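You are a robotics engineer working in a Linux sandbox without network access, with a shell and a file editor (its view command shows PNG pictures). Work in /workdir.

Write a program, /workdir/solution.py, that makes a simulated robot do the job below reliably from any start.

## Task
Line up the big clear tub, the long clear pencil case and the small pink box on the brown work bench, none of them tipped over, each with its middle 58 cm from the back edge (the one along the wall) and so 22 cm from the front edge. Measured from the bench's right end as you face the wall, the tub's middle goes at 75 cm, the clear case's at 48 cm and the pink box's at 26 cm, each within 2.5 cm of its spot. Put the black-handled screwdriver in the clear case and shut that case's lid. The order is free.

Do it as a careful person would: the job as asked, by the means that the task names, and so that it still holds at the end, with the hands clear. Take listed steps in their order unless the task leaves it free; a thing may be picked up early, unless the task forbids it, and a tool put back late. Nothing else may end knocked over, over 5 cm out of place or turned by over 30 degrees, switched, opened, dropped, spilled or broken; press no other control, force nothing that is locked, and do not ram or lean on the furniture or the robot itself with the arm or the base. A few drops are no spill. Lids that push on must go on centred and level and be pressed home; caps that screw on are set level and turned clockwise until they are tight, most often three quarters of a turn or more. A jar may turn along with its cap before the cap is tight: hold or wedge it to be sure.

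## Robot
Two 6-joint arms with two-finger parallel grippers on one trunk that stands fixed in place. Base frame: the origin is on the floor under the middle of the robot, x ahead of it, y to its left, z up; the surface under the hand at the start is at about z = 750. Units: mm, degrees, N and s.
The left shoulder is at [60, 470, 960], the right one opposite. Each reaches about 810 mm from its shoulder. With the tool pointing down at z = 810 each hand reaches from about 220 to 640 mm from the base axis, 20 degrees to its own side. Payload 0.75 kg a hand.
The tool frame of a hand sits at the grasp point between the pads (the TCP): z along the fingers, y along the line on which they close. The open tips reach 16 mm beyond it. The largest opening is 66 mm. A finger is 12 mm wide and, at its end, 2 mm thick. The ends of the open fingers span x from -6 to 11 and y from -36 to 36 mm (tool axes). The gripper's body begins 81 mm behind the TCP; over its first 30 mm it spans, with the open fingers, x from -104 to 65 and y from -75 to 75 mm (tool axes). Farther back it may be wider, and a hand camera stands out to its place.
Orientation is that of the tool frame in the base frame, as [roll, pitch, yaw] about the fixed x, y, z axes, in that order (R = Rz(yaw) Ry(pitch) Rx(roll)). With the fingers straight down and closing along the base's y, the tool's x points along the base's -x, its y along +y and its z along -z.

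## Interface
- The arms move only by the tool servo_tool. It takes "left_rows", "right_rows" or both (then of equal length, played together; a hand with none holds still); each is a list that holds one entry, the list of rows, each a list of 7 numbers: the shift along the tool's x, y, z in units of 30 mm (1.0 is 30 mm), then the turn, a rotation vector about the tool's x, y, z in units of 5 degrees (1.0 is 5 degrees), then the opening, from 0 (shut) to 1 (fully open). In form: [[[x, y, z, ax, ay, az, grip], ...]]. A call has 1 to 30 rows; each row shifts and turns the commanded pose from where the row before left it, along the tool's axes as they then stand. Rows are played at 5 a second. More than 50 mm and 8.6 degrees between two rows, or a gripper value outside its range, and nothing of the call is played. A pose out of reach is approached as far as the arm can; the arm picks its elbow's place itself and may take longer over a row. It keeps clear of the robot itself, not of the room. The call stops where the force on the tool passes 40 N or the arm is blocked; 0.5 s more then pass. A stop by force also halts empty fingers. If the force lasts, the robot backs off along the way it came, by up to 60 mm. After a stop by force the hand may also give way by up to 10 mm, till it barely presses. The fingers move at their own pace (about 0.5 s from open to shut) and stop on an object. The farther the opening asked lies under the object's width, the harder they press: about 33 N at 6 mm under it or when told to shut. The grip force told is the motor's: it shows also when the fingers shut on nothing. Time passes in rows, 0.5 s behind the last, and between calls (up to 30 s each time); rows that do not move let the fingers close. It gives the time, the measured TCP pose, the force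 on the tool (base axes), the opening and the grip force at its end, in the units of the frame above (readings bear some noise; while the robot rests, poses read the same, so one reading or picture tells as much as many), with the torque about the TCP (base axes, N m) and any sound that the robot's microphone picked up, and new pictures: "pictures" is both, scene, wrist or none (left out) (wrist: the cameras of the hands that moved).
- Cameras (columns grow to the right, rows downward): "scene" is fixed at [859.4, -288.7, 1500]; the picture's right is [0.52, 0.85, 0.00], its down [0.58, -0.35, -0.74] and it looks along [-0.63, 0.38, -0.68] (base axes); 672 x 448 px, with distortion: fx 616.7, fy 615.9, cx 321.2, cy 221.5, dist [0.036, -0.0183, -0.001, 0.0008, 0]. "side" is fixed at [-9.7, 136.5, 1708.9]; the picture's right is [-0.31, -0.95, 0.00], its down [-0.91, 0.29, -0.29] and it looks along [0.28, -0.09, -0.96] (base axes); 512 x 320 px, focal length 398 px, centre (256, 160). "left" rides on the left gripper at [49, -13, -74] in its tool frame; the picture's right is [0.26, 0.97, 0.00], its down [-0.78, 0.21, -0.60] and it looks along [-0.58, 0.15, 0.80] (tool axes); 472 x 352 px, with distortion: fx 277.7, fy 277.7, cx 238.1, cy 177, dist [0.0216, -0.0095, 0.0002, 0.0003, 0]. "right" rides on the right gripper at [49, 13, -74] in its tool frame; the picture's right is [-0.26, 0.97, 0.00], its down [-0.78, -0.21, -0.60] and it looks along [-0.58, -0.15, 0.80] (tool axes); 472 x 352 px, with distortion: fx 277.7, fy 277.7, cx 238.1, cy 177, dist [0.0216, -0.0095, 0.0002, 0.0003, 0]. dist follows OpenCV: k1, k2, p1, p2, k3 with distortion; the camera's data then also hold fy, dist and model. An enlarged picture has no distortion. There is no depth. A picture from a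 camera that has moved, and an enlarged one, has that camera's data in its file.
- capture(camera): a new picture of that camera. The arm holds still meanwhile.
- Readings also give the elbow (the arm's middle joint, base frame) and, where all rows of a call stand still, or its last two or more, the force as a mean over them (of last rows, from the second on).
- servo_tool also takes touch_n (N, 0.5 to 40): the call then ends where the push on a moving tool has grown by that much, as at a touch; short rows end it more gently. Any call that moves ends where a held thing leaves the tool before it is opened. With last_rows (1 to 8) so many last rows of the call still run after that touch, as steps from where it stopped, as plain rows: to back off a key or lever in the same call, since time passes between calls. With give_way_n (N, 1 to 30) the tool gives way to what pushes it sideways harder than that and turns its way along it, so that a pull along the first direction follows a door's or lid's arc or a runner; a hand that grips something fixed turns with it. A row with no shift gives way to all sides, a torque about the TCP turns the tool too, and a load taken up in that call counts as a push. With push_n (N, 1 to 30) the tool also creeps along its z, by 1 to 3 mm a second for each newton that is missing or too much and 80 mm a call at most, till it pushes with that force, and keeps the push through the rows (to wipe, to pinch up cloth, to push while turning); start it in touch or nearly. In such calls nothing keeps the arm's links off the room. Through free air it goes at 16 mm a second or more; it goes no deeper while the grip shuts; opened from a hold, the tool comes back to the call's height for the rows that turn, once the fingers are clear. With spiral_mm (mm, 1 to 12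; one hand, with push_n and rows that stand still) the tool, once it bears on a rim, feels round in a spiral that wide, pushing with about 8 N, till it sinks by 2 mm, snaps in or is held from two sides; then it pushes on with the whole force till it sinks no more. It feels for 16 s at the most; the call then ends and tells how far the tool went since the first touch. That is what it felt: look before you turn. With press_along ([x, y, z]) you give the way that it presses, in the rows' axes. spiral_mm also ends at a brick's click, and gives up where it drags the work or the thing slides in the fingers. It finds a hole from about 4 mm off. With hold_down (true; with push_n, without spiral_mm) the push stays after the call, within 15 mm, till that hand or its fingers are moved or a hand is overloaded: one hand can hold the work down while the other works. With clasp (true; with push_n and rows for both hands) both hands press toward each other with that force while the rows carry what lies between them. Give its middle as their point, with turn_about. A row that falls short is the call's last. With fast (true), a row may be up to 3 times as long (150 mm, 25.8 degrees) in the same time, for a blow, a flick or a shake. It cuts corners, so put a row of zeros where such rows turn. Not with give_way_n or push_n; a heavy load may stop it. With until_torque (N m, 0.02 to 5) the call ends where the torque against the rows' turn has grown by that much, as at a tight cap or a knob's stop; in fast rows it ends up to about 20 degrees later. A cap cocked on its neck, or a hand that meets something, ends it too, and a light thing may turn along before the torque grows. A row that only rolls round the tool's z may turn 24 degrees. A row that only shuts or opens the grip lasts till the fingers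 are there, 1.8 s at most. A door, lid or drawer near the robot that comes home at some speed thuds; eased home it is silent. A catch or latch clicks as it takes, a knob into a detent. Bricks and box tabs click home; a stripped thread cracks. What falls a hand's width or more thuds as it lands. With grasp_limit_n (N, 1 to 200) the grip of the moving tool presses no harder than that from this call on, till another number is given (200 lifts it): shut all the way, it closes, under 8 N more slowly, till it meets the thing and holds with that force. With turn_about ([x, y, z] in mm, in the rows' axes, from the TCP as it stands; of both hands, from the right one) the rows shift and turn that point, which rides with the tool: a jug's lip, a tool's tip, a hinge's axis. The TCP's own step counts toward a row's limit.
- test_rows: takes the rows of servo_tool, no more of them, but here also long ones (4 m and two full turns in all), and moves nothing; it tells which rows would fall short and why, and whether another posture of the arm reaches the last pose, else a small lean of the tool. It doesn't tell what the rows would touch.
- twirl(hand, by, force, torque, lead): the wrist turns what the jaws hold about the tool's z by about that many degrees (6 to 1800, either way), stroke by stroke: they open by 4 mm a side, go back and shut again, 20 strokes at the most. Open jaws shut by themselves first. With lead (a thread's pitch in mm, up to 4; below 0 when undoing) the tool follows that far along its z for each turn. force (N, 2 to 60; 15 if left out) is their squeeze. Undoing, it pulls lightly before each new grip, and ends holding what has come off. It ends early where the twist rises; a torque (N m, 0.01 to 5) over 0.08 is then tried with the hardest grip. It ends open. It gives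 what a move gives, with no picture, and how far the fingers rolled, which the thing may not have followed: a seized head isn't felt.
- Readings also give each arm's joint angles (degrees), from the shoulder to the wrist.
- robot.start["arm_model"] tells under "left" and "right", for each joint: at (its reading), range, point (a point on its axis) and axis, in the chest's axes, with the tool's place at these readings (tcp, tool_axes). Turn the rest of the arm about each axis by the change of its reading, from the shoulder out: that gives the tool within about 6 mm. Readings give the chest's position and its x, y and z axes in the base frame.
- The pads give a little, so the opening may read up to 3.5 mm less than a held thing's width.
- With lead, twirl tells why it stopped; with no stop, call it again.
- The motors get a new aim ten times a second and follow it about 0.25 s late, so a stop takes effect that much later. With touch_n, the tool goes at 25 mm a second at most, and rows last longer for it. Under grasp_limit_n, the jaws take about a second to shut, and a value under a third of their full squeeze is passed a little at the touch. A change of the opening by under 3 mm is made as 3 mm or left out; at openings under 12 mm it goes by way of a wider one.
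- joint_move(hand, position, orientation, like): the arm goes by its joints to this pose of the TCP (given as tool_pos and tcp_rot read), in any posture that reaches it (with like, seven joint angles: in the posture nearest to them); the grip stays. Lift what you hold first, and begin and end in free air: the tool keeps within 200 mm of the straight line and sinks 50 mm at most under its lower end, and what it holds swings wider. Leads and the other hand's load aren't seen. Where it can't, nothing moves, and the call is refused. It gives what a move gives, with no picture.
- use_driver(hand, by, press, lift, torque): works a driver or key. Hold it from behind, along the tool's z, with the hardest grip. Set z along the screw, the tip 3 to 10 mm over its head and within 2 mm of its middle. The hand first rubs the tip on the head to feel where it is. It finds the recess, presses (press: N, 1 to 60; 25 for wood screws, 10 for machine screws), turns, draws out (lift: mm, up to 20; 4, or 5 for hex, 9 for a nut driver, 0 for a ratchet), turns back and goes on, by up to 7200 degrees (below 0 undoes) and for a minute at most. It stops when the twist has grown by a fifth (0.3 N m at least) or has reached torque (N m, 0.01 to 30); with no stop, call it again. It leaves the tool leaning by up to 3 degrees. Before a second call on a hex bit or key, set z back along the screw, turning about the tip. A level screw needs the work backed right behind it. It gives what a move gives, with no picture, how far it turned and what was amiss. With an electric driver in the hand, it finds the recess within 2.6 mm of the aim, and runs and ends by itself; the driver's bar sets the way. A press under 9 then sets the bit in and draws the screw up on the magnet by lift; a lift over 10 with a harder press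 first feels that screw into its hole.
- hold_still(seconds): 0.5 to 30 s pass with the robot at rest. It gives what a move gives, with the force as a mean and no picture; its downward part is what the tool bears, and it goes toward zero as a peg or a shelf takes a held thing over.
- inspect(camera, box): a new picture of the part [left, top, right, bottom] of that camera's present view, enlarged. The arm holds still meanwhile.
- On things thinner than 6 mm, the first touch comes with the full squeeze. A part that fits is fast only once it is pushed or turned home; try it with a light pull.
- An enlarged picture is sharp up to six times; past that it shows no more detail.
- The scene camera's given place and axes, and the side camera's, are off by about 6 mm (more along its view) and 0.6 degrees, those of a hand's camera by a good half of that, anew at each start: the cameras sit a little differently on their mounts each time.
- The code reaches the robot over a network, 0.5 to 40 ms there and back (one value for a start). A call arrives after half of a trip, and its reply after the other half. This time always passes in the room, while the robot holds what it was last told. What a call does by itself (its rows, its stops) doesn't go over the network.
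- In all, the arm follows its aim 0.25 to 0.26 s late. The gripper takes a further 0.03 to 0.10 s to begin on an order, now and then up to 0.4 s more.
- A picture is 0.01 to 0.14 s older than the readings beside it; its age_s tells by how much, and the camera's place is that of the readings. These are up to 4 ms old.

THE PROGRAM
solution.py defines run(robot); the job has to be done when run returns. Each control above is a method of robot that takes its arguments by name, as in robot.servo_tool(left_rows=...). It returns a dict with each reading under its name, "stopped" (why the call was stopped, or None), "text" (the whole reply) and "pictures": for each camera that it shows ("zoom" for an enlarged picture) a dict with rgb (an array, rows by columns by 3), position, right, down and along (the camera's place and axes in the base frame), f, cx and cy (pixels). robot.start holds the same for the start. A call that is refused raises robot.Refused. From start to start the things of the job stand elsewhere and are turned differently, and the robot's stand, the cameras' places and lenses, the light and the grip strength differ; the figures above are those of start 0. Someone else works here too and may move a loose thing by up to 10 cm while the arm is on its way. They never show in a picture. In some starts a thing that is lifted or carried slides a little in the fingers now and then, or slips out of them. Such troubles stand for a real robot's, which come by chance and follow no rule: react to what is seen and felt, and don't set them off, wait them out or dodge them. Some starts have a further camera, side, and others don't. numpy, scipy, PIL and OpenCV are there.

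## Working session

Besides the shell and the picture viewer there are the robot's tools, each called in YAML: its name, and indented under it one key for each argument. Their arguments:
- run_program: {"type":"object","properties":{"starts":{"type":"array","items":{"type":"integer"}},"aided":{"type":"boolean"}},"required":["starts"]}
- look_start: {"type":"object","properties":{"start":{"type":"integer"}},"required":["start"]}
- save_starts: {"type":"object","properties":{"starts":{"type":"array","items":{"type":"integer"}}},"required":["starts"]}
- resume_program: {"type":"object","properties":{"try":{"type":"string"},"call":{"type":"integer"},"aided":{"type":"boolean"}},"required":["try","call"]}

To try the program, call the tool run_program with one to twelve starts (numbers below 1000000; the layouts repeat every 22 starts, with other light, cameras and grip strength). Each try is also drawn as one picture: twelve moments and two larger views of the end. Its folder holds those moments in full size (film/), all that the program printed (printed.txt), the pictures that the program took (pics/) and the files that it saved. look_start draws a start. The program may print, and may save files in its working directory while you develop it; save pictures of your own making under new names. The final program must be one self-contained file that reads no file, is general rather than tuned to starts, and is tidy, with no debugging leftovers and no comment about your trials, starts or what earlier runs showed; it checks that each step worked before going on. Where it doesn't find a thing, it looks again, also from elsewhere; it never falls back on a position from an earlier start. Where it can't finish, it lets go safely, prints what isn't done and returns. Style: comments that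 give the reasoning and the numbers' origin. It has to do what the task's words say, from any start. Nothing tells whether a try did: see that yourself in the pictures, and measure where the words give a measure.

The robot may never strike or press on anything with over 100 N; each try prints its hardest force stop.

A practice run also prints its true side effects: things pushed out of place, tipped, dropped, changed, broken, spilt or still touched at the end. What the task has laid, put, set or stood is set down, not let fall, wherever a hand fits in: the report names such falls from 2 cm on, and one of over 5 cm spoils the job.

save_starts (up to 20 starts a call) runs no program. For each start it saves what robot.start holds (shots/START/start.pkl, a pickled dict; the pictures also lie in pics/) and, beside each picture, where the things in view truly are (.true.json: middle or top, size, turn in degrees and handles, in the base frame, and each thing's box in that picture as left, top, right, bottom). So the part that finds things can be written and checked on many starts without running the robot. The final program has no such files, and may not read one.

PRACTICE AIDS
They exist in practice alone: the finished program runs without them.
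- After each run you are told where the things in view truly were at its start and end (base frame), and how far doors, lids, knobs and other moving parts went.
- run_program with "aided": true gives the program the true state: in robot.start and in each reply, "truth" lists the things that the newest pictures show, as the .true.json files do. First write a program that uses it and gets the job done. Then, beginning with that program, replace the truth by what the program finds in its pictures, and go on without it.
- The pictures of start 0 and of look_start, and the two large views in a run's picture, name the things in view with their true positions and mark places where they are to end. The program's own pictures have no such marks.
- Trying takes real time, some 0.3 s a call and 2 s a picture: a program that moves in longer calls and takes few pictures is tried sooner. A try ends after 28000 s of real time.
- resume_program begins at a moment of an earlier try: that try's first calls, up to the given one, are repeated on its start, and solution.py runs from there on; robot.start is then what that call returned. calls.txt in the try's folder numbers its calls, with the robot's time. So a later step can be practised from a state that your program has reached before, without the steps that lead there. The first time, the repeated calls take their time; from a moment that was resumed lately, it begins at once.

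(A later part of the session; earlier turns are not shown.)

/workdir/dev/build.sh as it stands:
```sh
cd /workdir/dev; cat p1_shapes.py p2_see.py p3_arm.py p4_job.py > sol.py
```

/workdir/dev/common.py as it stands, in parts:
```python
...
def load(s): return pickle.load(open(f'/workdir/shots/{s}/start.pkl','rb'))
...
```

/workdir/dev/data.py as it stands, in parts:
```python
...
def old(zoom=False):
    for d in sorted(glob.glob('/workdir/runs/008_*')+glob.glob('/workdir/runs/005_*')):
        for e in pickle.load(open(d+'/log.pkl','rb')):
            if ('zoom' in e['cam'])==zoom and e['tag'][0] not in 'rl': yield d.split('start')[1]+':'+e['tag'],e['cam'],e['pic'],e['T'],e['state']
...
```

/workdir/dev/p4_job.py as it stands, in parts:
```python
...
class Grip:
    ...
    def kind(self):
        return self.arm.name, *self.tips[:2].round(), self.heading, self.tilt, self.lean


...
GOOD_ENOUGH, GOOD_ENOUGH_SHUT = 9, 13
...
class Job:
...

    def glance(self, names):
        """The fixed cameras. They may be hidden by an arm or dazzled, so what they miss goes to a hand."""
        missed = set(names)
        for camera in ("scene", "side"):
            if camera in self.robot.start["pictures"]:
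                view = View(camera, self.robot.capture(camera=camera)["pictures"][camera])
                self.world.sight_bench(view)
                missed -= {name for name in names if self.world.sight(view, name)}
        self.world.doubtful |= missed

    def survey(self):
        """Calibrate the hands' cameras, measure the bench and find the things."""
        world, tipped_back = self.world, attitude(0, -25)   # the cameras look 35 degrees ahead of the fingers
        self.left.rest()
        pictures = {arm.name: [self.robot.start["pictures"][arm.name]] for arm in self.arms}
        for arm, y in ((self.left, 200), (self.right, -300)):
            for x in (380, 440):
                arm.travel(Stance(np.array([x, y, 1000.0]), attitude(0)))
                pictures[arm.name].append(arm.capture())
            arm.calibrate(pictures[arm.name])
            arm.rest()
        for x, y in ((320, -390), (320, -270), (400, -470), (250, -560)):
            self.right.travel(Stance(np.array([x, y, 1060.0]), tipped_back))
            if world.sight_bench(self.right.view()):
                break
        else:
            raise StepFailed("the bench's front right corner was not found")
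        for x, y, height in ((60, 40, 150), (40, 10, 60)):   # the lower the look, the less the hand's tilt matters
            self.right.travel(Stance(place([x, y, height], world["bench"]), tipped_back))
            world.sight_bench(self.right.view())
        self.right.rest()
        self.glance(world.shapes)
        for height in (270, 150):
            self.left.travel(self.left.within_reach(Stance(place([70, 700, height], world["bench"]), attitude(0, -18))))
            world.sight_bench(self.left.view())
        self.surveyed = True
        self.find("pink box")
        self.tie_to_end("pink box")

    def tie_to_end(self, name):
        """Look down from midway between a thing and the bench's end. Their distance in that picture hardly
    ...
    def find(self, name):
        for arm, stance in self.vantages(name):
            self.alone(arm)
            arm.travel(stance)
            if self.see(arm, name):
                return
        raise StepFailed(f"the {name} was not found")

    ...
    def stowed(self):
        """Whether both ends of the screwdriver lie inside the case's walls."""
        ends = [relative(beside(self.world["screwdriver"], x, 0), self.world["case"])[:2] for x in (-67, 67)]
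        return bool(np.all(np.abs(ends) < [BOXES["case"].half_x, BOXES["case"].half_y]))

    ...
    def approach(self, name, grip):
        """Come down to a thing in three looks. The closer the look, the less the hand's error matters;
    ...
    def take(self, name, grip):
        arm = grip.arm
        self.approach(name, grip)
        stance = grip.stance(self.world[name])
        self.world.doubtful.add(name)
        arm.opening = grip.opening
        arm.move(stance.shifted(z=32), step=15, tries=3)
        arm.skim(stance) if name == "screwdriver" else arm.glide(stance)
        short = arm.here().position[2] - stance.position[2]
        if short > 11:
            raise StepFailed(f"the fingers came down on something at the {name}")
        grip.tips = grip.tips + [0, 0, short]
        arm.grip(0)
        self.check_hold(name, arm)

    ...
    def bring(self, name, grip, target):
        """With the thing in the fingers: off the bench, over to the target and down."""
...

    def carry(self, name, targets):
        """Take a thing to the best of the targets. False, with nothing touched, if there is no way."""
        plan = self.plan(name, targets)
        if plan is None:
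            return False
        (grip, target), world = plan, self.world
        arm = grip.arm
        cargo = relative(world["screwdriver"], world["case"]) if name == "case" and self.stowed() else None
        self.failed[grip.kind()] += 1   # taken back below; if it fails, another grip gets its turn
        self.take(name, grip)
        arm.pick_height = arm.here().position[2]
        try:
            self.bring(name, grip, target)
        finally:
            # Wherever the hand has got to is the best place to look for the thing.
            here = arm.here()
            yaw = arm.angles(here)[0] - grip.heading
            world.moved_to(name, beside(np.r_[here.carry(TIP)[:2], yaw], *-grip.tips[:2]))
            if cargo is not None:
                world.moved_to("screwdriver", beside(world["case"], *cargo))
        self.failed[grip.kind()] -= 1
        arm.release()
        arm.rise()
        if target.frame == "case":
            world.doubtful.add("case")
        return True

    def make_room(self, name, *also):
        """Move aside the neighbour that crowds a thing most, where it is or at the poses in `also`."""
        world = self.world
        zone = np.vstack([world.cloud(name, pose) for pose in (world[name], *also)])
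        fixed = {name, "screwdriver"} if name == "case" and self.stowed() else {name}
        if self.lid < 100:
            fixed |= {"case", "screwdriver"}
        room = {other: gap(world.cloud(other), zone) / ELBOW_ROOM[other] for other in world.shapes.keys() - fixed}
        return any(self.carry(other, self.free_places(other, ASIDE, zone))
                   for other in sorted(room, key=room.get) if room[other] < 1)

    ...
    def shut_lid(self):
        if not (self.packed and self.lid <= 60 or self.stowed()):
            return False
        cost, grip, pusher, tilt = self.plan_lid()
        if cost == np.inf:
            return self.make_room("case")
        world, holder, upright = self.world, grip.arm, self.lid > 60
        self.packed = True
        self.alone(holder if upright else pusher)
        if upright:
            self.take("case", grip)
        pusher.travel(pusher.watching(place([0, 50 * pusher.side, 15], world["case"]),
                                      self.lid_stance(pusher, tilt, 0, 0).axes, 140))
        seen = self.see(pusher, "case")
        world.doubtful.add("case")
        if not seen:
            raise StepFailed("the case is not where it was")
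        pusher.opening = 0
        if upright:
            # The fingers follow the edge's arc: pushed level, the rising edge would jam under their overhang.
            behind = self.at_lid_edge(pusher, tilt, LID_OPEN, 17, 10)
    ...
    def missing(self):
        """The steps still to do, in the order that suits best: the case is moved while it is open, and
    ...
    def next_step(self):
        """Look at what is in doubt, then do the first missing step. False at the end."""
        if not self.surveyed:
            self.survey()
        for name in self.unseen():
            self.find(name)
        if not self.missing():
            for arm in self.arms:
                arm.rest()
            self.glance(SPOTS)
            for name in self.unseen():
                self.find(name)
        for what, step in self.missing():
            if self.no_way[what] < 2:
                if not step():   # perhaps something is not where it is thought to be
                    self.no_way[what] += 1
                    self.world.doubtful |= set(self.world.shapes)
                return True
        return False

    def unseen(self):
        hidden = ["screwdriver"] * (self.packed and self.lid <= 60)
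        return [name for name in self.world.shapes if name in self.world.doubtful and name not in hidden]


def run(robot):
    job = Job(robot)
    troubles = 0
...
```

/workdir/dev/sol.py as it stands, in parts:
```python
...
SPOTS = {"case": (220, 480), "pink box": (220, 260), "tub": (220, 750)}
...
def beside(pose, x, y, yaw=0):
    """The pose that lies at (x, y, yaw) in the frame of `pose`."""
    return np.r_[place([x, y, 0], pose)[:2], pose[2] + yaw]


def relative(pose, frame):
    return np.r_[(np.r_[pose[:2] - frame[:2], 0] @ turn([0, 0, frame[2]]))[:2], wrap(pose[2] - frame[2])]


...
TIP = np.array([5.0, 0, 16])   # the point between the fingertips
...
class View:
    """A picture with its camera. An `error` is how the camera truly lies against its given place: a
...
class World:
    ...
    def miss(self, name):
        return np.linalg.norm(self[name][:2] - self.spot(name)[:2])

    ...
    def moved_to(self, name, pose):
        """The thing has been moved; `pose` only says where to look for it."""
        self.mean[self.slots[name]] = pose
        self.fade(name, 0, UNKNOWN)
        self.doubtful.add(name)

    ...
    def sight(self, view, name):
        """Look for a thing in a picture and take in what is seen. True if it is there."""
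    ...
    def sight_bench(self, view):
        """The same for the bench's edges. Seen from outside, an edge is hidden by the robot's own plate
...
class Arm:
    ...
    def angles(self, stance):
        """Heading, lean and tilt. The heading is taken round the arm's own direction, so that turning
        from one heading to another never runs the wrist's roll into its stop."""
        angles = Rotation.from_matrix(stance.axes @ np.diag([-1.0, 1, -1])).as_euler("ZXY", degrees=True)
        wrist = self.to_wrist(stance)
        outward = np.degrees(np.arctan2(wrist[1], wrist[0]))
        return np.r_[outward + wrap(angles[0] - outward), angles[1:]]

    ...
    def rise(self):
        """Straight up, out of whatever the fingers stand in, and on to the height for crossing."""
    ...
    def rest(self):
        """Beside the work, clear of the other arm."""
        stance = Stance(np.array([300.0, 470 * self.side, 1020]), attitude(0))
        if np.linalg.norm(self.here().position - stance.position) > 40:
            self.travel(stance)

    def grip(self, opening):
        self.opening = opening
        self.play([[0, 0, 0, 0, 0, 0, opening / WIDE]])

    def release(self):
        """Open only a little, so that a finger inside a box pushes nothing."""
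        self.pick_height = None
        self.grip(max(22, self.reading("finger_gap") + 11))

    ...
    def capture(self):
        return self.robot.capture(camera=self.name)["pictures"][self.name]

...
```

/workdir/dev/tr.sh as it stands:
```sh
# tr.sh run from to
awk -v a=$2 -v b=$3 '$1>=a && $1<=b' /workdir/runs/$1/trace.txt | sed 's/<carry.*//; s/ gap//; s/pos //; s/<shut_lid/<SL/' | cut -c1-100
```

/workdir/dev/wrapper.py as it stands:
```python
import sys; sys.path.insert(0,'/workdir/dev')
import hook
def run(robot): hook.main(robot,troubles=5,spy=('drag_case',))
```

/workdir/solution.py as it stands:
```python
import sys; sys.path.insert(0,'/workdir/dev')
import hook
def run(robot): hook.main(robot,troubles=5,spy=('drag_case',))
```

View /tmp/a.png

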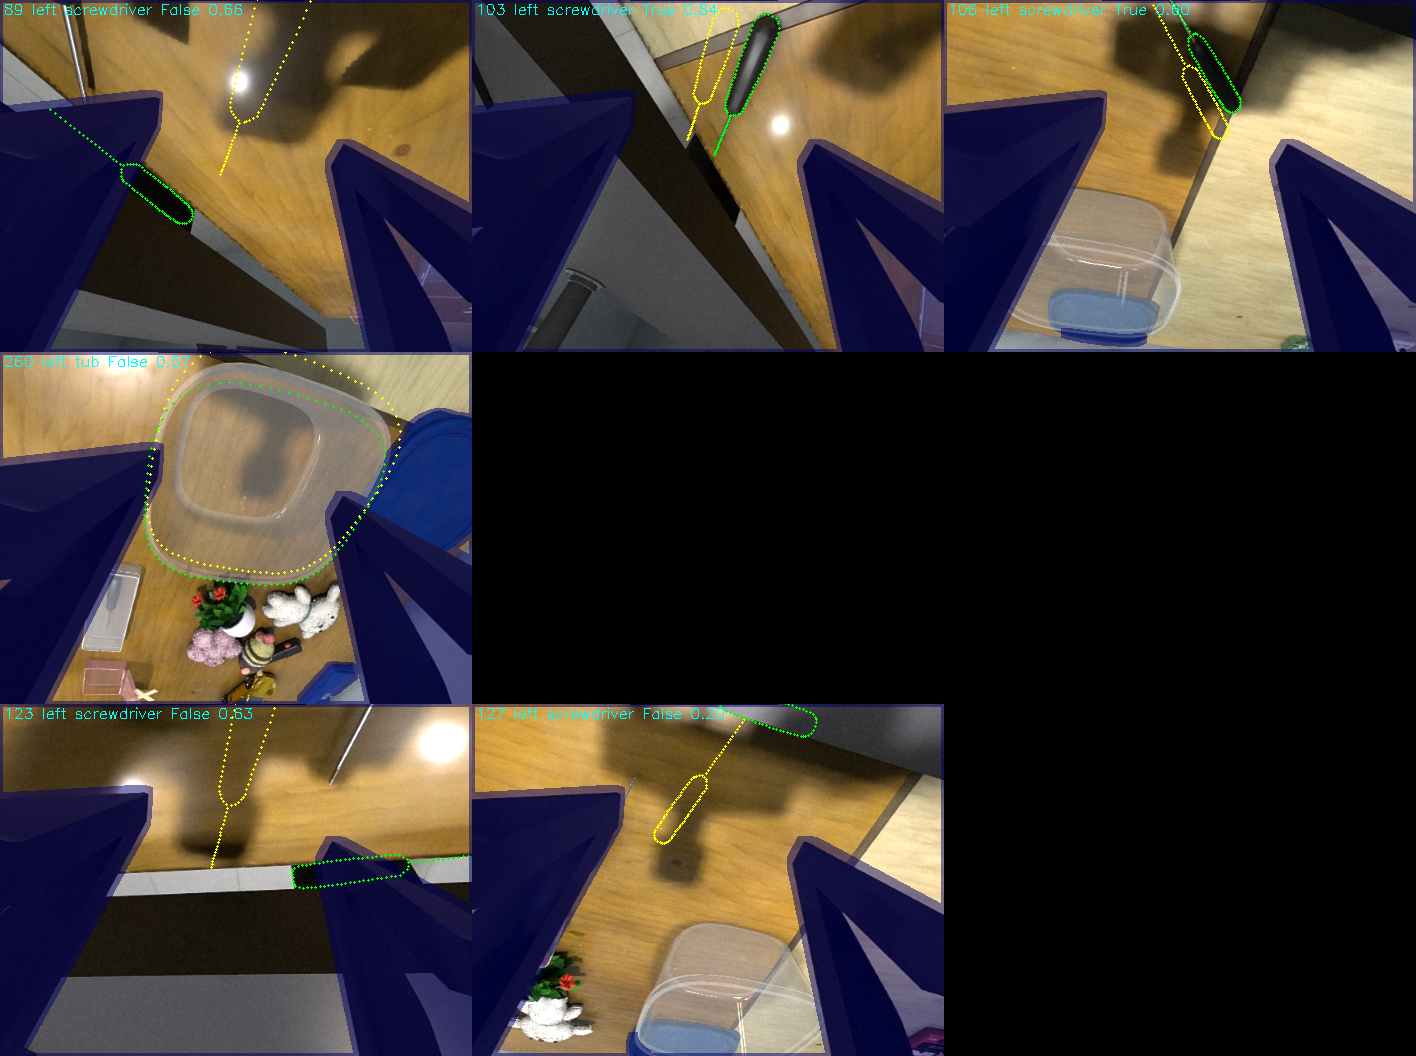

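```bash
cd /workdir/dev; python - <<'E'
p='p4_job.py'; s=open(p).read()
def rep(a,b):
    global s
    assert s.count(a)==1,(a,s.count(a)); s=s.replace(a,b)
rep('''    def glance(self, names):
        """The fixed cameras. They may be hidden by an arm or dazzled, so what they miss goes to a hand."""
        missed = set(names)
        for camera in ("scene", "side"):
            if camera in self.robot.start["pictures"]:
                view = View(camera, self.robot.capture(camera=camera)["pictures"][camera])
                self.world.sight_bench(view)
                missed -= {name for name in names if self.world.sight(view, name)}
        self.world.doubtful |= missed
''','''    def glance(self, names):
        """The fixed cameras, with the arms out of their way. What they miss is left to a hand."""
        for arm in self.arms:
            arm.rest()
        missed = set(names)
        for camera in ("scene", "side"):
            if camera in self.robot.start["pictures"]:
                view = View(camera, self.robot.capture(camera=camera)["pictures"][camera])
                if not self.surveyed:
                    self.world.sight_bench(view)
                missed -= {name for name in names if self.world.sight(view, name)}
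        self.world.doubtful |= missed

    def unseen(self):
        hidden = ["screwdriver"] * (self.packed and self.lid <= 60)
        return [name for name in self.world.shapes if name in self.world.doubtful and name not in hidden]

    def find_unseen(self):
        for name in self.unseen():
            self.find(name)
''')
rep('''        self.right.rest()
        self.glance(world.shapes)
''','''        self.glance(world.shapes)
''')
rep('''        self.surveyed = True
        self.find("pink box")
        self.tie_to_end("pink box")
''','''        self.surveyed = True
        self.find("pink box")
        self.tie_to_end("pink box")
        self.find_unseen()
''')
rep('''        for name in self.unseen():
            self.find(name)
        if not self.missing():
            for arm in self.arms:
                arm.rest()
            self.glance(SPOTS)
            for name in self.unseen():
                self.find(name)
''','''        moved = [name for name in self.unseen() if name in SPOTS]
        self.find_unseen()
        # A hand tells a thing best, but one look of it may be 12 mm off; the fixed cameras' errors stay put.
        to_measure = moved if self.missing() else SPOTS
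        if to_measure:
            self.glance(to_measure)
            self.find_unseen()
''')
rep('''
    def unseen(self):
        hidden = ["screwdriver"] * (self.packed and self.lid <= 60)
        return [name for name in self.world.shapes if name in self.world.doubtful and name not in hidden]


def run''','''

def run''')
rep('''        arm = grip.arm
        self.approach(name, grip)
        stance = grip.stance(self.world[name])
''','''        arm, stance = grip.arm, grip.stance(self.world[name])
''')
rep('''        self.take(name, grip)
        arm.pick_height''','''        self.approach(name, grip)
        if target.offset[:2] == SPOTS.get(name) and world.miss(name) < GOOD_ENOUGH:
            return True   # from close by it is on its spot after all
        self.take(name, grip)
        arm.pick_height''')
rep('''        if upright:
            self.take("case", grip)
''','''        if upright:
            self.approach("case", grip)
            self.take("case", grip)
''')
open(p,'w').write(s)
E
sh build.sh; grep -n "def next_step" -A 28 p4_job.py
```

```text
562:    def next_step(self):
563-        """Look at what is in doubt, then do the first missing step. False at the end."""
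564-        if not self.surveyed:
565-            self.survey()
566-        moved = [name for name in self.unseen() if name in SPOTS]
567-        self.find_unseen()
568-        # A hand tells a thing best, but one look of it may be 12 mm off; the fixed cameras' errors stay put.
569-        to_measure = moved if self.missing() else SPOTS
570-        if to_measure:
571-            self.glance(to_measure)
572-            self.find_unseen()
573-        for what, step in self.missing():
574-            if self.no_way[what] < 2:
575-                if not step():   # perhaps something is not where it is thought to be
576-                    self.no_way[what] += 1
577-                    self.world.doubtful |= set(self.world.shapes)
578-                return True
579-        return False
580-
581-
582-def run(robot):
583-    job = Job(robot)
584-    troubles = 0
585-    for _ in range(MOST_STEPS):
586-        try:
587-            if not job.next_step():
588-                break
589-        except (StepFailed, robot.Refused) as trouble:
590-            print("Trouble:", trouble)
```

```bash
cd /workdir/dev; python - <<'E'
p='p4_job.py'; s=open(p).read()
def rep(a,b):
    global s
    assert s.count(a)==1,(a,s.count(a)); s=s.replace(a,b)
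a=s.index("    def carry(self, name, targets):"); b=s.index("    def make_room")
s=s[:a]+'''    def pick_and_place(self, name, grip, target):
        world, arm = self.world, grip.arm
        cargo = relative(world["screwdriver"], world["case"]) if name == "case" and self.stowed() else None
        self.take(name, grip)
        arm.pick_height = arm.here().position[2]
        try:
            self.bring(name, grip, target)
        finally:
            # Wherever the hand has got to is the best place to look for the thing.
            here = arm.here()
            yaw = arm.angles(here)[0] - grip.heading
            world.moved_to(name, beside(np.r_[here.carry(TIP)[:2], yaw], *-grip.tips[:2]))
            if cargo is not None:
                world.moved_to("screwdriver", beside(world["case"], *cargo))
        arm.release()
        if target.frame == "case":
            world.doubtful.add("case")

    def carry(self, name, targets):
        """Take a thing to the best of the targets. False, with nothing touched, if there is no way."""
        plan = self.plan(name, targets)
        if plan is None:
            return False
        grip, target = plan
        self.failed[grip.kind()] += 1   # taken back below; if it fails, another grip gets its turn
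        self.approach(name, grip)
        # From close by, it may turn out to be well on its spot after all.
        if target.offset[:2] != SPOTS.get(name) or self.world.miss(name) > GOOD_ENOUGH - 2:
            self.pick_and_place(name, grip, target)
        self.failed[grip.kind()] -= 1
        grip.arm.rise()
        return True

'''+s[b:]
rep('''        self.find_unseen()
        # A hand tells a thing best, but one look of it may be 12 mm off; the fixed cameras' errors stay put.
        to_measure = moved if self.missing() else SPOTS
        if to_measure:
            self.glance(to_measure)
            self.find_unseen()
''','''        self.find_unseen()
        if moved and self.missing():
            self.check_places(moved)
        if not self.missing():
            self.check_places(SPOTS)
''')
rep('''            self.find(name)

    def survey''','''            self.find(name)

    def check_places(self, names):
        """A hand recognises a thing best, but one look of it may be 12 mm off. The errors of the fixed
        cameras stay as they are, so they become well known."""
        self.glance(names)
        self.find_unseen()

    def survey''')
open(p,'w').write(s)
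E
sh build.sh; cp sol.py ../solution.py; awk 'length>120' sol.py; python -m pyflakes sol.py 2>&1 | head
```

```text
python3.13: No module named pyflakes
```

run_program:
  starts: [40,41,42]

```text
start 40: the program ran to its end; ended at 326 s after 278 calls; force stops 0; side effects: none; picture: runs/023_start40/film.png
truly, at the start (base frame, mm): clear pencil case middle [322.0, -128.0, 760.0], turned -90.0 degrees; work bench top [580.0, 110.0, 750.0], turned -90.0 degrees; screwdriver middle [275.0, 211.0, 758.0], turned -127.0 degrees; clear pencil case top [322.0, -128.0, 752.0], turned -90.0 degrees; clear pencil case lid middle [374.0, -128.0, 799.0], turned to 115.0 degrees (shut 0.0, open 115.0); storage tub middle [530.0, 229.0, 802.0], turned -88.0 degrees; pink box middle [300.0, -403.0, 761.0], turned -90.0 degrees; pink box lid middle [358.0, -403.0, 805.0], turned to 115.0 degrees (shut 0.0, open 115.0); plush flower middle [592.0, -149.0, 768.0]; artificial plant middle [583.0, -16.0, 781.0], turned -129.0 degrees
truly, at the end (base frame, mm): clear pencil case middle [392.0, -68.0, 760.0], turned -92.0 degrees; work bench top [580.0, 110.0, 750.0], turned -90.0 degrees; screwdriver middle [393.0, -65.0, 760.0], turned -92.0 degrees; clear pencil case top [392.0, -68.0, 752.0], turned -92.0 degrees; clear pencil case lid middle [390.0, -68.0, 776.0], turned to -0.0 degrees (shut 0.0, open 115.0); storage tub middle [385.0, 193.0, 802.0], turned -93.0 degrees; pink box middle [398.0, -290.0, 761.0], turned -90.0 degrees; pink box lid middle [456.0, -290.0, 805.0], turned to 115.0 degrees (shut 0.0, open 115.0)
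truly, parts that move: clear pencil case lid turns from 0 (shut) to 115 (open) degrees: 115 at the start, -0 to 115 on the way, -0 at the end; pink box lid turns from 0 (shut) to 115 (open) degrees: 115 at the start, 114.8 to 115 on the way, 115 at the end; drive stick turns from 0 (shut) to 25 (open) degrees: -0 at the start, -0 to -0 on the way, -0 at the end; rear wheels turns from 0 (shut) to 360 (open) degrees: 0 at the start, 0 to 0 on the way, 0 at the end; front wheels turns from 0 (shut) to 360 (open) degrees: 0 at the start, 0 to 0 on the way, 0 at the end; light button slides from 0 (shut) to 3 (open) mm: -0 at the start, -0 to -0 on the way, -0 at the end
Trouble: the tub is not where it was
Done.

start 41: the program ran to its end; ended at 460 s after 413 calls; force stops 0; side effects: none; picture: runs/023_start41/film.png
truly, at the start (base frame, mm): clear pencil case middle [332.0, -49.0, 760.0], turned -90.0 degrees; work bench top [630.0, 110.0, 750.0], turned -90.0 degrees; screwdriver middle [247.0, 183.0, 758.0], turned 87.0 degrees; clear pencil case top [333.0, -49.0, 752.0], turned -90.0 degrees; clear pencil case lid middle [385.0, -49.0, 799.0], turned to 115.0 degrees (shut 0.0, open 115.0); storage tub middle [567.0, 265.0, 802.0], turned 2.0 degrees; pink box middle [343.0, -246.0, 761.0], turned -90.0 degrees; pink box lid middle [402.0, -246.0, 805.0], turned to 115.0 degrees (shut 0.0, open 115.0); artificial plant middle [633.0, -16.0, 781.0], turned -129.0 degrees; plush flower middle [642.0, -149.0, 768.0]
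truly, at the end (base frame, mm): clear pencil case middle [450.0, -69.0, 760.0], turned -95.0 degrees; work bench top [630.0, 110.0, 750.0], turned -90.0 degrees; screwdriver middle [457.0, -52.0, 760.0], turned -93.0 degrees; clear pencil case top [450.0, -69.0, 752.0], turned -95.0 degrees; clear pencil case lid middle [447.0, -69.0, 776.0], turned to -0.0 degrees (shut 0.0, open 115.0); storage tub middle [453.0, 199.0, 802.0], turned 1.0 degrees; pink box middle [454.0, -290.0, 761.0], turned -91.0 degrees; pink box lid middle [513.0, -291.0, 805.0], turned to 115.0 degrees (shut 0.0, open 115.0)
truly, parts that move: clear pencil case lid turns from 0 (shut) to 115 (open) degrees: 115 at the start, -0 to 115 on the way, -0 at the end; pink box lid turns from 0 (shut) to 115 (open) degrees: 115 at the start, 114.9 to 115 on the way, 115 at the end; drive stick turns from 0 (shut) to 25 (open) degrees: -0 at the start, -0 to -0 on the way, -0 at the end; rear wheels turns from 0 (shut) to 360 (open) degrees: 0 at the start, 0 to 0 on the way, 0 at the end; front wheels turns from 0 (shut) to 360 (open) degrees: 0 at the start, 0 to 0 on the way, 0 at the end
Trouble: the screwdriver is not where it was
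Trouble: the screwdriver is not where it was
Trouble: the screwdriver is not where it was
Done.

start 42: the program ran to its end; ended at 344 s after 288 calls; force stops 0; side effects: none; picture: runs/023_start42/film.png
truly, at the start (base frame, mm): clear pencil case middle [264.0, -21.0, 760.0], turned -90.0 degrees; work bench top [580.0, 110.0, 750.0], turned -90.0 degrees; screwdriver middle [252.0, 144.0, 758.0], turned 159.0 degrees; clear pencil case top [265.0, -21.0, 752.0], turned -90.0 degrees; clear pencil case lid middle [317.0, -21.0, 799.0], turned to 115.0 degrees (shut 0.0, open 115.0); storage tub middle [510.0, 250.0, 802.0], turned 87.0 degrees; pink box middle [264.0, -288.0, 761.0], turned -90.0 degrees; pink box lid middle [323.0, -288.0, 805.0], turned to 115.0 degrees (shut 0.0, open 115.0); artificial plant middle [583.0, -16.0, 781.0], turned -129.0 degrees; plush flower middle [592.0, -149.0, 768.0]
truly, at the end (base frame, mm): clear pencil case middle [398.0, -62.0, 760.0], turned -91.0 degrees; work bench top [580.0, 110.0, 750.0], turned -90.0 degrees; screwdriver middle [403.0, -46.0, 760.0], turned -91.0 degrees; clear pencil case top [399.0, -62.0, 752.0], turned -91.0 degrees; clear pencil case lid middle [396.0, -62.0, 776.0], turned to -0.0 degrees (shut 0.0, open 115.0); storage tub middle [396.0, 196.0, 802.0], turned 90.0 degrees; pink box middle [403.0, -288.0, 761.0], turned -89.0 degrees; pink box lid middle [461.0, -287.0, 805.0], turned to 115.0 degrees (shut 0.0, open 115.0)
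truly, parts that move: clear pencil case lid turns from 0 (shut) to 115 (open) degrees: 115 at the start, -0 to 115 on the way, -0 at the end; pink box lid turns from 0 (shut) to 115 (open) degrees: 115 at the start, 115 to 115 on the way, 115 at the end; drive stick turns from 0 (shut) to 25 (open) degrees: -0 at the start, -0 to -0 on the way, -0 at the end; rear wheels turns from 0 (shut) to 360 (open) degrees: 0 at the start, 0 to 0 on the way, 0 at the end; front wheels turns from 0 (shut) to 360 (open) degrees: 0 at the start, 0 to 0 on the way, 0 at the end
Trouble: the case is not where it was
Done.
```

```bash
cd /workdir; cp solution.py dev/fallback_023.py; for s in 40 41 42; do ls runs/023_start$s/pics | sed 's/.*_//' | sort | uniq -c | tr '\n' ' '; echo; done; cp dev/wrapper.py solution.py
```

```text
     20 left.json      20 left.png      21 right.json      21 right.png       9 scene.json       9 scene.png       9 side.json       9 side.png 
     31 left.json      31 left.png      27 right.json      27 right.png       9 scene.json       9 scene.png       9 side.json       9 side.png 
     20 left.json      20 left.png      23 right.json      23 right.png       8 scene.json       8 scene.png       8 side.json       8 side.png 
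```

View /workdir/runs/023_start40/film.png

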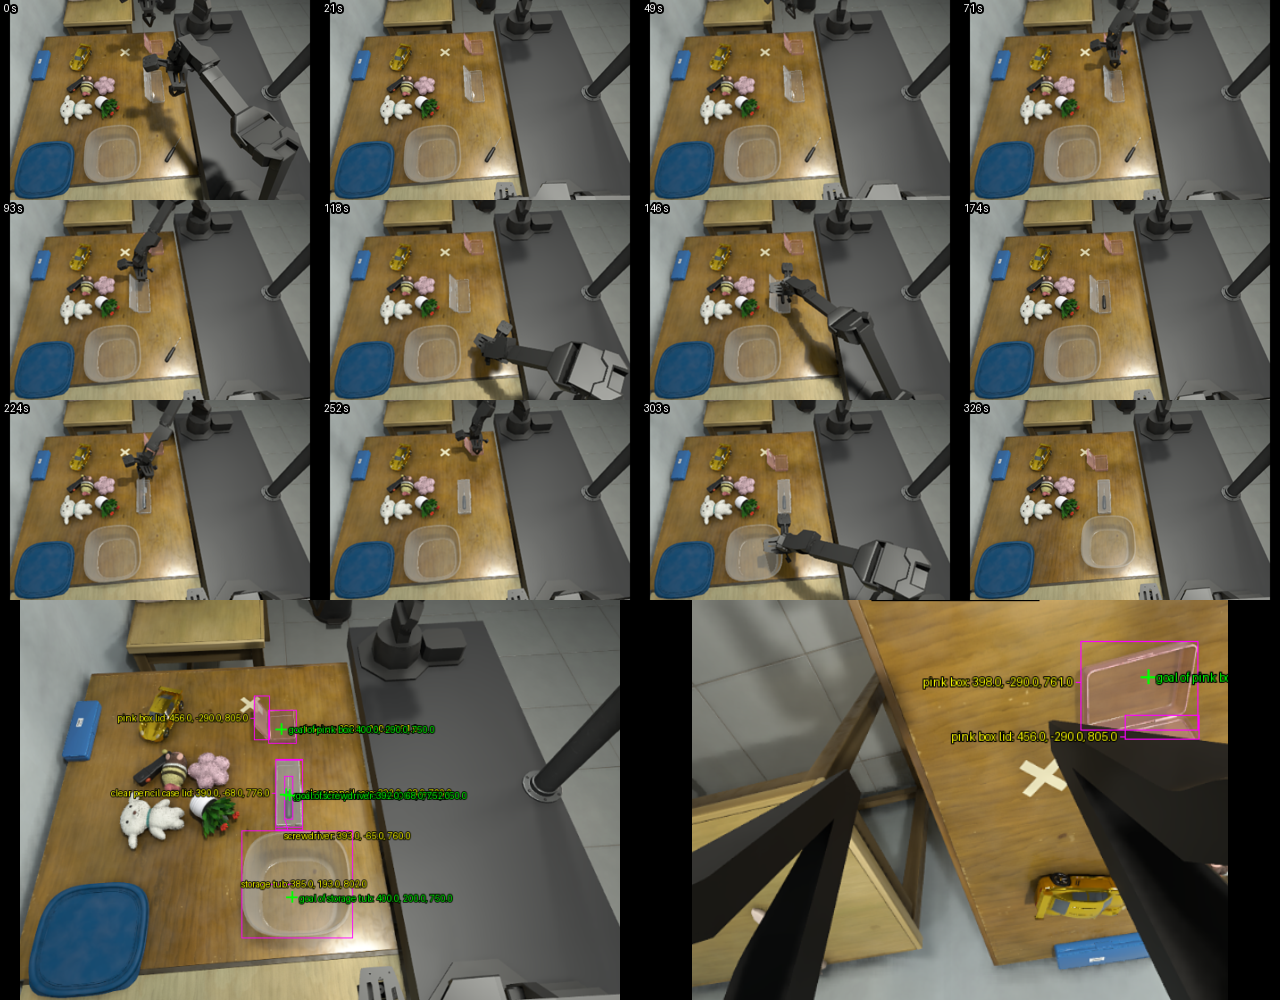

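run_program:
  starts: [40,41]
  aided: true

```text
start 40: the program ran to its end; ended at 385 s after 329 calls; force stops 0; side effects: none; picture: runs/024_start40/film.png
truly, at the start (base frame, mm): clear pencil case middle [322.0, -128.0, 760.0], turned -90.0 degrees; work bench top [580.0, 110.0, 750.0], turned -90.0 degrees; screwdriver middle [275.0, 211.0, 758.0], turned -127.0 degrees; clear pencil case top [322.0, -128.0, 752.0], turned -90.0 degrees; clear pencil case lid middle [374.0, -128.0, 799.0], turned to 115.0 degrees (shut 0.0, open 115.0); storage tub middle [530.0, 229.0, 802.0], turned -88.0 degrees; pink box middle [300.0, -403.0, 761.0], turned -90.0 degrees; pink box lid middle [358.0, -403.0, 805.0], turned to 115.0 degrees (shut 0.0, open 115.0); plush flower middle [592.0, -149.0, 768.0]; artificial plant middle [583.0, -16.0, 781.0], turned -129.0 degrees
truly, at the end (base frame, mm): clear pencil case middle [382.0, -74.0, 760.0], turned -92.0 degrees; work bench top [580.0, 110.0, 750.0], turned -90.0 degrees; screwdriver middle [381.0, -94.0, 760.0], turned 89.0 degrees; clear pencil case top [382.0, -74.0, 752.0], turned -92.0 degrees; clear pencil case lid middle [379.0, -74.0, 776.0], turned to -0.0 degrees (shut 0.0, open 115.0); storage tub middle [386.0, 190.0, 802.0], turned -93.0 degrees; pink box middle [395.0, -288.0, 761.0], turned -90.0 degrees; pink box lid middle [454.0, -288.0, 805.0], turned to 115.0 degrees (shut 0.0, open 115.0)
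truly, parts that move: clear pencil case lid turns from 0 (shut) to 115 (open) degrees: 115 at the start, -0 to 115 on the way, -0 at the end; pink box lid turns from 0 (shut) to 115 (open) degrees: 115 at the start, 115 to 115 on the way, 115 at the end; drive stick turns from 0 (shut) to 25 (open) degrees: -0 at the start, -0 to -0 on the way, -0 at the end; rear wheels turns from 0 (shut) to 360 (open) degrees: 0 at the start, 0 to 0 on the way, 0 at the end; front wheels turns from 0 (shut) to 360 (open) degrees: 0 at the start, 0 to 0 on the way, 0 at the end; light button slides from 0 (shut) to 3 (open) mm: -0 at the start, -0 to -0 on the way, -0 at the end

start 41: the program ran to its end; ended at 330 s after 299 calls; force stops 0; side effects: none; picture: runs/024_start41/film.png
truly, at the start (base frame, mm): clear pencil case middle [332.0, -49.0, 760.0], turned -90.0 degrees; work bench top [630.0, 110.0, 750.0], turned -90.0 degrees; screwdriver middle [247.0, 183.0, 758.0], turned 87.0 degrees; clear pencil case top [333.0, -49.0, 752.0], turned -90.0 degrees; clear pencil case lid middle [385.0, -49.0, 799.0], turned to 115.0 degrees (shut 0.0, open 115.0); storage tub middle [567.0, 265.0, 802.0], turned 2.0 degrees; pink box middle [343.0, -246.0, 761.0], turned -90.0 degrees; pink box lid middle [402.0, -246.0, 805.0], turned to 115.0 degrees (shut 0.0, open 115.0); artificial plant middle [633.0, -16.0, 781.0], turned -129.0 degrees; plush flower middle [642.0, -149.0, 768.0]
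truly, at the end (base frame, mm): clear pencil case middle [444.0, -60.0, 760.0], turned -91.0 degrees; work bench top [630.0, 110.0, 750.0], turned -90.0 degrees; screwdriver middle [447.0, -67.0, 760.0], turned 92.0 degrees; clear pencil case top [444.0, -60.0, 752.0], turned -91.0 degrees; clear pencil case lid middle [441.0, -60.0, 776.0], turned to -0.0 degrees (shut 0.0, open 115.0); storage tub middle [445.0, 199.0, 802.0], turned 1.0 degrees; pink box middle [448.0, -288.0, 761.0], turned -91.0 degrees; pink box lid middle [506.0, -290.0, 805.0], turned to 115.0 degrees (shut 0.0, open 115.0)
truly, parts that move: clear pencil case lid turns from 0 (shut) to 115 (open) degrees: 115 at the start, -0 to 115 on the way, -0 at the end; pink box lid turns from 0 (shut) to 115 (open) degrees: 115 at the start, 115 to 115 on the way, 115 at the end; drive stick turns from 0 (shut) to 25 (open) degrees: -0 at the start, -0 to -0 on the way, -0 at the end; rear wheels turns from 0 (shut) to 360 (open) degrees: 0 at the start, 0 to 0 on the way, 0 at the end; front wheels turns from 0 (shut) to 360 (open) degrees: 0 at the start, 0 to 0 on the way, 0 at the end
```

```bash
cd /workdir; grep -E "bench|tub|END|Trouble" runs/024_start40/out.txt | cut -c1-110; echo; grep -E "screwd|Trouble|END|plan|drag" runs/024_start41/out.txt | cut -c1-120
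```

```text
    13 right bench ok 0.73 e0.61 d[1, -18, 0]  
    16 right bench ok 0.69 e0.54 d[-4, -11, 0]  
    20 right bench ok 0.60 e0.49 d[-4, -7, 1]  
    23 scene bench ok 0.81 e0.81 d[-4, -7, 0]  
    23 scene tub ok 0.99 e0.99 d[-2, -4, 0]  
    24 side bench ok 0.73 e0.72 d[-5, -8, 0]  
    24 side tub ok 0.77 e0.77 d[-2, -4, 0]  
    26 left bench ok 0.58 e0.48 d[-5, -8, 0]  
    29 left bench ok 0.58 e0.48 d[-5, -8, 0]  
    33 right bench ok 0.59 e0.50 d[-5, -7, 0]  
    35 right bench ok 0.57 e0.49 d[-5, -7, 0]  
    40 left tub ok 0.63 e0.54 d[-3, -2, 0]  
45 t=67 plan ('case', ('right tips[0, -96, 6] h0 t0 l0 o36', 'bench', [220, 480, 0])) 4s
    84 left bench ok 0.78 e0.64 d[-5, -7, 0]  
    87 left bench ok 0.78 e0.64 d[-4, -7, 0]  
Trouble: the screwdriver is not where it was
    98 left bench ok 0.72 e0.60 d[-4, -7, 0]  
    101 left bench ok 0.72 e0.58 d[-4, -7, 0]  
    104 left bench ok 0.71 e0.55 d[-4, -7, 0]  
Trouble: the fingers came down on something at the screwdriver
246 t=297 plan ('pink box', ('right tips[0, 51, 6] h0 t0 l0 o36', 'bench', [220, 260, 0])) 1s
    249 right bench ok 0.64 e0.53 d[-2, -4, 1]  
    252 right bench ok 0.62 e0.48 d[-2, -4, 1]  
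284 t=336 plan ('tub', ('left tips[-106, 0, 76] h270 t0 l11 o44', 'bench', [220, 750, 0])) 1s
    286 left tub NO 0.56 e0.53 d[0, 7, 2]  
Trouble: the tub is not where it was
    288 left tub ok 0.71 e0.57 d[0, 6, 2]  
    290 scene tub ok 1.01 e1.01 d[0, 4, 1]  
    291 side tub ok 0.76 e0.76 d[0, 3, 1]  
293 t=346 plan ('tub', ('left tips[-106, 0, 76] h270 t12 l11 o44', 'bench', [220, 750, 0])) 1s
    295 left tub ok 0.50 e0.48 d[1, 2, 1]  
    298 left tub ok 0.85 e0.61 d[1, 3, 1]  
    298 left bench ok 0.60 e0.53 d[-1, -4, 1]  
    301 left tub ok 0.77 e0.59 d[1, 3, 0]  
    301 left bench ok 0.47 e0.44 d[-1, -4, 1]  
306 t=362 take ('tub', 'left tips[-106, 0, 76] h270 t12 l11 o44', 'gap', 2.5, 'off', [0, -2, -1], 'Fz', 8) 
    324 left tub ok 0.85 e0.70 d[-11, 1, 1]  
    326 scene tub ok 0.94 e0.94 d[0, 0, 0]  
    327 side tub ok 0.60 e0.63 d[0, 1, 0]  
    328 scene tub ok 0.94 e0.94 d[1, 0, 0]  
    329 side tub ok 0.59 e0.63 d[1, 1, 0]  
END {'case': [-18, -4], 'pink': [-5, 2], 'tub': [-14, -10]} sd [0, -20, 91] lid -0.0 115.0

    23 scene screwd ok 0.68 e0.68 d[-3, 4, 0]  
    24 side screwd ok 0.59 e0.59 d[-9, -63, 175]  
    42 left screwd ok 0.80 e0.80 d[5, -8, -2]  
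44 t=61 plan ('case', ('left tips[-2, 96, 7] h0 t12 l0 o36', 'bench', [220, 480, 0])) 2s
93 t=105 plan ('screwdriver', ('left tips[-20, 0, 7] h180 t27 l-14 o32', 'case', [1, 10, 90])) 3s
    96 left screwd ok 0.70 e0.67 d[0, 6, -1]  
    99 left screwd ok 0.79 e0.67 d[-1, 6, 0]  
    102 left screwd ok 0.75 e0.66 d[-5, 10, -1]  
Trouble: the screwdriver is not where it was
    105 left screwd ok 0.80 e0.80 d[-3, 6, -1]  
108 t=127 plan ('screwdriver', ('right tips[-20, 0, 2] h0 t20 l0 o44', 'case', [1, 0, 90])) 3s
    111 right screwd ok 0.83 e0.83 d[-3, 9, -1]  
    114 right screwd ok 0.87 e0.75 d[-3, 9, -1]  
    117 right screwd ok 0.88 e0.79 d[-4, 9, -1]  
139 t=156 take ('screwdriver', 'right tips[-20, 0, 6] h0 t20 l0 o44', 'gap', 17.5, 'off', [-5, -6, 0], 'Fz', 0) 
    168 right screwd ok 0.74 e0.74 d[-1, 2, 0]  
228 t=256 plan ('pink box', ('right tips[0, 51, 6] h0 t0 l0 o36', 'bench', [220, 260, 0])) 1s
266 t=294 plan ('tub', ('left tips[-106, 0, 76] h270 t0 l11 o44', 'bench', [220, 750, 0])) 1s
END {'case': [-6, 10], 'pink': [-2, 2], 'tub': [-5, -1]} sd [3, -7, 93] lid -0.0 115.0
```

```bash
cd /workdir/dev; cat > hist.py <<'E'
# true history of a thing relative to its spot: hist.py case 022 024
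from data import *
def I(a): return np.round(a).astype(int).tolist()
name={'case':'case','pink':'pink box','tub':'tub'}[sys.argv[1]]
for b in sys.argv[2:]:
  for d in sorted(glob.glob(f'/workdir/runs/{b}_*')):
    try: L=pickle.load(open(d+'/log.pkl','rb'))
    except Exception: continue
    tb=next(e['truth'] for e in L if e['name']=='bench' and e['truth'] is not None); last=None; out=[]
    for e in L:
        if e['name']==name and e['truth'] is not None and e['fresh']:
            p=e['truth']-tb-[*sol.SPOTS[name],0]
            if last is None or np.abs(p-last).max()>1.5: out.append(f"{e['n']}{'S' if name=='case' and e['lid']<50 else ''}:{I(p)}".replace(' ','')); last=p
    print(d.split('/')[-1],*out[1:])
E
python hist.py case 018 020 022 024
```

```text
018_start13 70:[3,7,0]
018_start19 71:[-3,-12,0] 345:[-7,-16,0]
018_start2 70:[1,-3,-1] 144:[1,-1,-1] 179S:[-3,5,-2]
018_start4 73:[-6,-8,0] 218:[-5,-6,0] 252S:[-5,-6,-2]
018_start5 71:[3,-7,-1] 130:[-3,-2,-1] 153:[-3,0,-1] 189S:[-8,5,-2]
018_start9 69:[-7,-9,0] 102:[6,-5,-1] 175:[6,-8,0] 212S:[5,-12,1] 336S:[-10,4,1] 358S:[5,3,1]
020_start12 140:[-3,4,-1] 160:[-3,6,-1] 196S:[-4,8,-2]
020_start13 78:[2,10,-1] 188S:[2,13,-2]
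020_start19 76:[-5,-8,0] 112:[-2,-13,0] 211:[-7,-17,0] 231:[-7,-15,0] 266S:[-16,-15,-2]
020_start3 75:[-2,-1,0] 145:[-2,1,0] 181S:[-4,4,-2]
020_start4 77:[-7,-4,-1] 111:[-5,-11,-2] 182:[-8,-6,-2] 238S:[-8,-5,-4]
020_start8 79:[-6,0,0] 137:[-9,5,0] 159:[-12,6,0] 196S:[-14,6,0]
022_start11 82:[-2,-1,0] 135:[-6,-5,0]
022_start14 79:[-1,0,0] 174:[-1,3,0] 210S:[-3,7,-1]
022_start15 77:[4,1,0] 129:[-1,2,1] 184S:[-2,5,1]
022_start16 80:[-8,5,1] 115:[2,-13,-1] 171:[-2,-9,-1] 191:[-1,-7,-1] 226S:[-7,-4,-4]
022_start17 141:[3,-1,1] 161:[3,3,0] 197S:[2,-1,0]
022_start18 77:[-3,-3,0] 163:[-7,1,0] 185:[-7,-1,-1]
022_start19 80:[-4,-5,-1] 165:[-4,-8,-1] 201S:[-11,0,-3]
022_start20 80:[-4,-3,0] 113:[4,1,-2] 186:[1,5,-2] 208:[0,8,-2]
022_start21 76:[-2,-5,0] 155:[-3,-2,0] 190S:[-6,-3,0]
024_start40 76:[-9,-8,0] 180:[-14,-4,0] 241S:[-18,-4,-2]
024_start41 80:[-4,3,0] 188:[-3,7,1] 223S:[-6,10,-1]
```

```bash
cd /workdir; sh dev/tr.sh 020_start19 121 143; echo; sh dev/tr.sh 022_start19 92 116; grep -A12 "plan ('screw" runs/022_start19/out.txt | cut -c1-130;  cd dev; python - <<'E'
from data import *
for r in ('020_start19','022_start19','024_start41'):
    L=pickle.load(open(f'/workdir/runs/{r}/log.pkl','rb'))
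    print(r,[(e['n'],np.round(e['truth']).astype(int).tolist()) for e in L if e['name']=='screwdriver' and e['fresh']][2:9])
E
```

```text
121 l 5r 104 253 157 832 rot 168 25 -99 F 8 -15 -5 65.9  approach<take
122 l 1r 17 250 160 847 rot 170 24 -98 F 7 -14 -5 65.9  approach<take
124 l 2r 29 252 157 831 rot 170 23 -99 F -4 6 3 65.9  approach<take
125 l 1r 13 251 157 818 rot 169 24 -100 F -3 6 5 65.9  approach<take
127 l 1r 14 250 156 803 rot 168 23 -100 F -6 12 4 31.9  take
128 l 2r 12 251 155 792 rot 168 23 -100 F -8 10 4 31.9  glide<skim<take
129 l 2r 10 252 153 782 rot 169 23 -100 F -5 7 3 31.9  glide<skim<take
130 l 1r 4 253 153 780 rot 169 23 -100 F 2 -4 5 31.9  skim<take
131 l 1r 5 252 154 777 rot 169 23 -100 F -1 0 6 31.8  skim<take
132 l 1r 4 252 154 777 rot 169 23 -100 F 4 -9 10 31.7  skim<take
133 l 1r 3 252 154 776 rot 169 23 -99 F 6 -12 16 31.2  skim<take
134 l 1r 3 252 154 776 rot 169 23 -99 F 3 -8 11 31.5  skim<take
135 l 1r 2 252 156 777 rot 169 23 -99 F 4 -8 9 31.8  skim<take
136 l 1r 2 252 156 777 rot 169 23 -100 F 2 -7 5 31.8  skim<take
137 l 1r 2 251 157 777 rot 168 24 -100 F 5 -8 3 31.8  skim<take
138 l 1r 3 250 158 777 rot 168 24 -100 F 5 -8 1 31.9  skim<take
139 l 1r 0 249 160 776 rot 168 24 -100 F 1 -3 0 0.0  grip<take
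140 l 2r 12 247 164 780 rot 167 25 -100 F 6 -12 -8 0.0  glide<rise<let_go
141 l 2r 13 248 162 792 rot 168 24 -100 F 6 -10 -8 0.0  glide<rise<let_go
142 l 2r 12 248 161 804 rot 168 24 -100 F 5 -11 -8 0.0  glide<rise<let_go
143 l 3r 110 241 171 912 rot 168 24 -100 F -1 1 -8 0.0  rise<let_go

92 l 5r 102 255 157 831 rot 166 25 -101 F 8 -15 -6 65.8  approach<take
93 l 1r 18 251 162 847 rot 168 24 -100 F 8 -14 -5 65.8  approach<take
95 l 2r 29 253 156 831 rot 168 23 -100 F -3 7 4 65.8  approach<take
96 l 1r 14 251 158 818 rot 168 23 -100 F -5 8 4 65.8  approach<take
98 l 1r 14 252 158 803 rot 167 23 -100 F -7 10 4 31.8  take
99 l 2r 12 253 157 791 rot 167 23 -100 F -6 9 4 31.8  glide<skim<take
100 l 2r 10 253 157 781 rot 167 23 -100 F -4 8 5 31.8  glide<skim<take
101 l 1r 3 254 156 779 rot 168 23 -100 F 1 0 4 31.8  skim<take
102 l 1r 4 253 157 776 rot 168 23 -100 F 0 0 5 31.8  skim<take
103 l 1r 3 251 158 772 rot 167 23 -100 F -3 5 2 31.8  skim<take
104 l 1r 3 251 159 770 rot 167 23 -100 F -8 14 8 31.7  skim<take
105 l 1r 3 252 159 770 rot 167 23 -100 F -6 8 14 30.8  skim<take
106 l 1r 3 252 159 770 rot 167 24 -100 F -3 3 12 30.7  skim<take
107 l 1r 2 252 159 770 rot 167 24 -100 F -2 3 7 30.7  skim<take
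108 l 1r 2 252 159 770 rot 167 24 -100 F -1 0 3 31.2  skim<take
109 l 1r 2 251 159 770 rot 167 24 -100 F 0 -2 0 31.5  skim<take
110 l 1r 2 251 159 771 rot 167 24 -100 F 2 -3 -4 31.8  skim<take
111 l 1r 2 251 160 771 rot 167 24 -100 F 5 -10 -7 31.8  skim<take
112 l 1r 0 251 161 772 rot 166 24 -100 F 2 -6 0 16.9  grip<take
113 l 2r 10 250 162 778 rot 167 24 -100 F 8 -14 -7 16.9  glide<bring
114 l 2r 10 251 160 787 rot 167 23 -100 F 7 -10 -8 16.9  glide<bring
115 l 2r 10 250 159 798 rot 167 23 -100 F 4 -6 -8 16.8  glide<bring
116 l 2r 8 250 161 804 rot 167 24 -100 F -1 2 -9 16.8  glide<bring
88 t=107 plan ('screwdriver', ('left tips[-20, 0, 7] h0 t27 l14 o32', 'case', [1, 0, -90])) 7s
    91 left screwd ok 0.81 e0.81 d[-2, 3, 0]  
    94 left screwd ok 0.82 e0.65 d[-2, 3, 0]  
    97 left screwd ok 0.69 e0.62 d[-1, 2, 0]  
112 t=133 take ('screwdriver', 'left tips[-20, 0, 5] h0 t27 l14 o32', 'gap', 16.9, 'off', [-2, 3, 1], 'Fz', 0) 
    128 left case ok 0.81 e0.56 d[-2, 4, 0]  
    144 right case ok 0.87 e0.79 d[-2, 3, 0]  
    146 right screwd ok 0.77 e0.71 d[-2, 4, 1]  
    150 left case ok 0.85 e0.79 d[-2, 0, 1]  
    153 left case ok 0.75 e0.56 d[-2, -1, 1]  
    156 left case ok 0.77 e0.57 d[-2, -1, 1]  
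162 t=194 take ('case', 'left tips[-11, 96, 16] h0 t24 l0 o36', 'gap', 2.0, 'off', [3, -6, 0], 'Fz', 14) 
    165 right case ok 0.72 e0.69 d[-2, 3, 1]  7s
020_start19 [(40, [247, 183, 87]), (120, [247, 183, 87]), (123, [247, 183, 87]), (126, [250, 173, 86]), (145, [254, 127, 108]), (151, [254, 127, 108]), (154, [254, 127, 108])]
022_start19 [(42, [247, 183, 87]), (91, [247, 183, 87]), (94, [247, 183, 87]), (97, [247, 183, 87]), (146, [447, -60, -90])]
024_start41 [(42, [247, 183, 87]), (96, [247, 183, 87]), (99, [247, 183, 87]), (102, [311, 122, 84]), (105, [311, 122, 84]), (111, [311, 122, 84]), (114, [311, 122, 84])]
```

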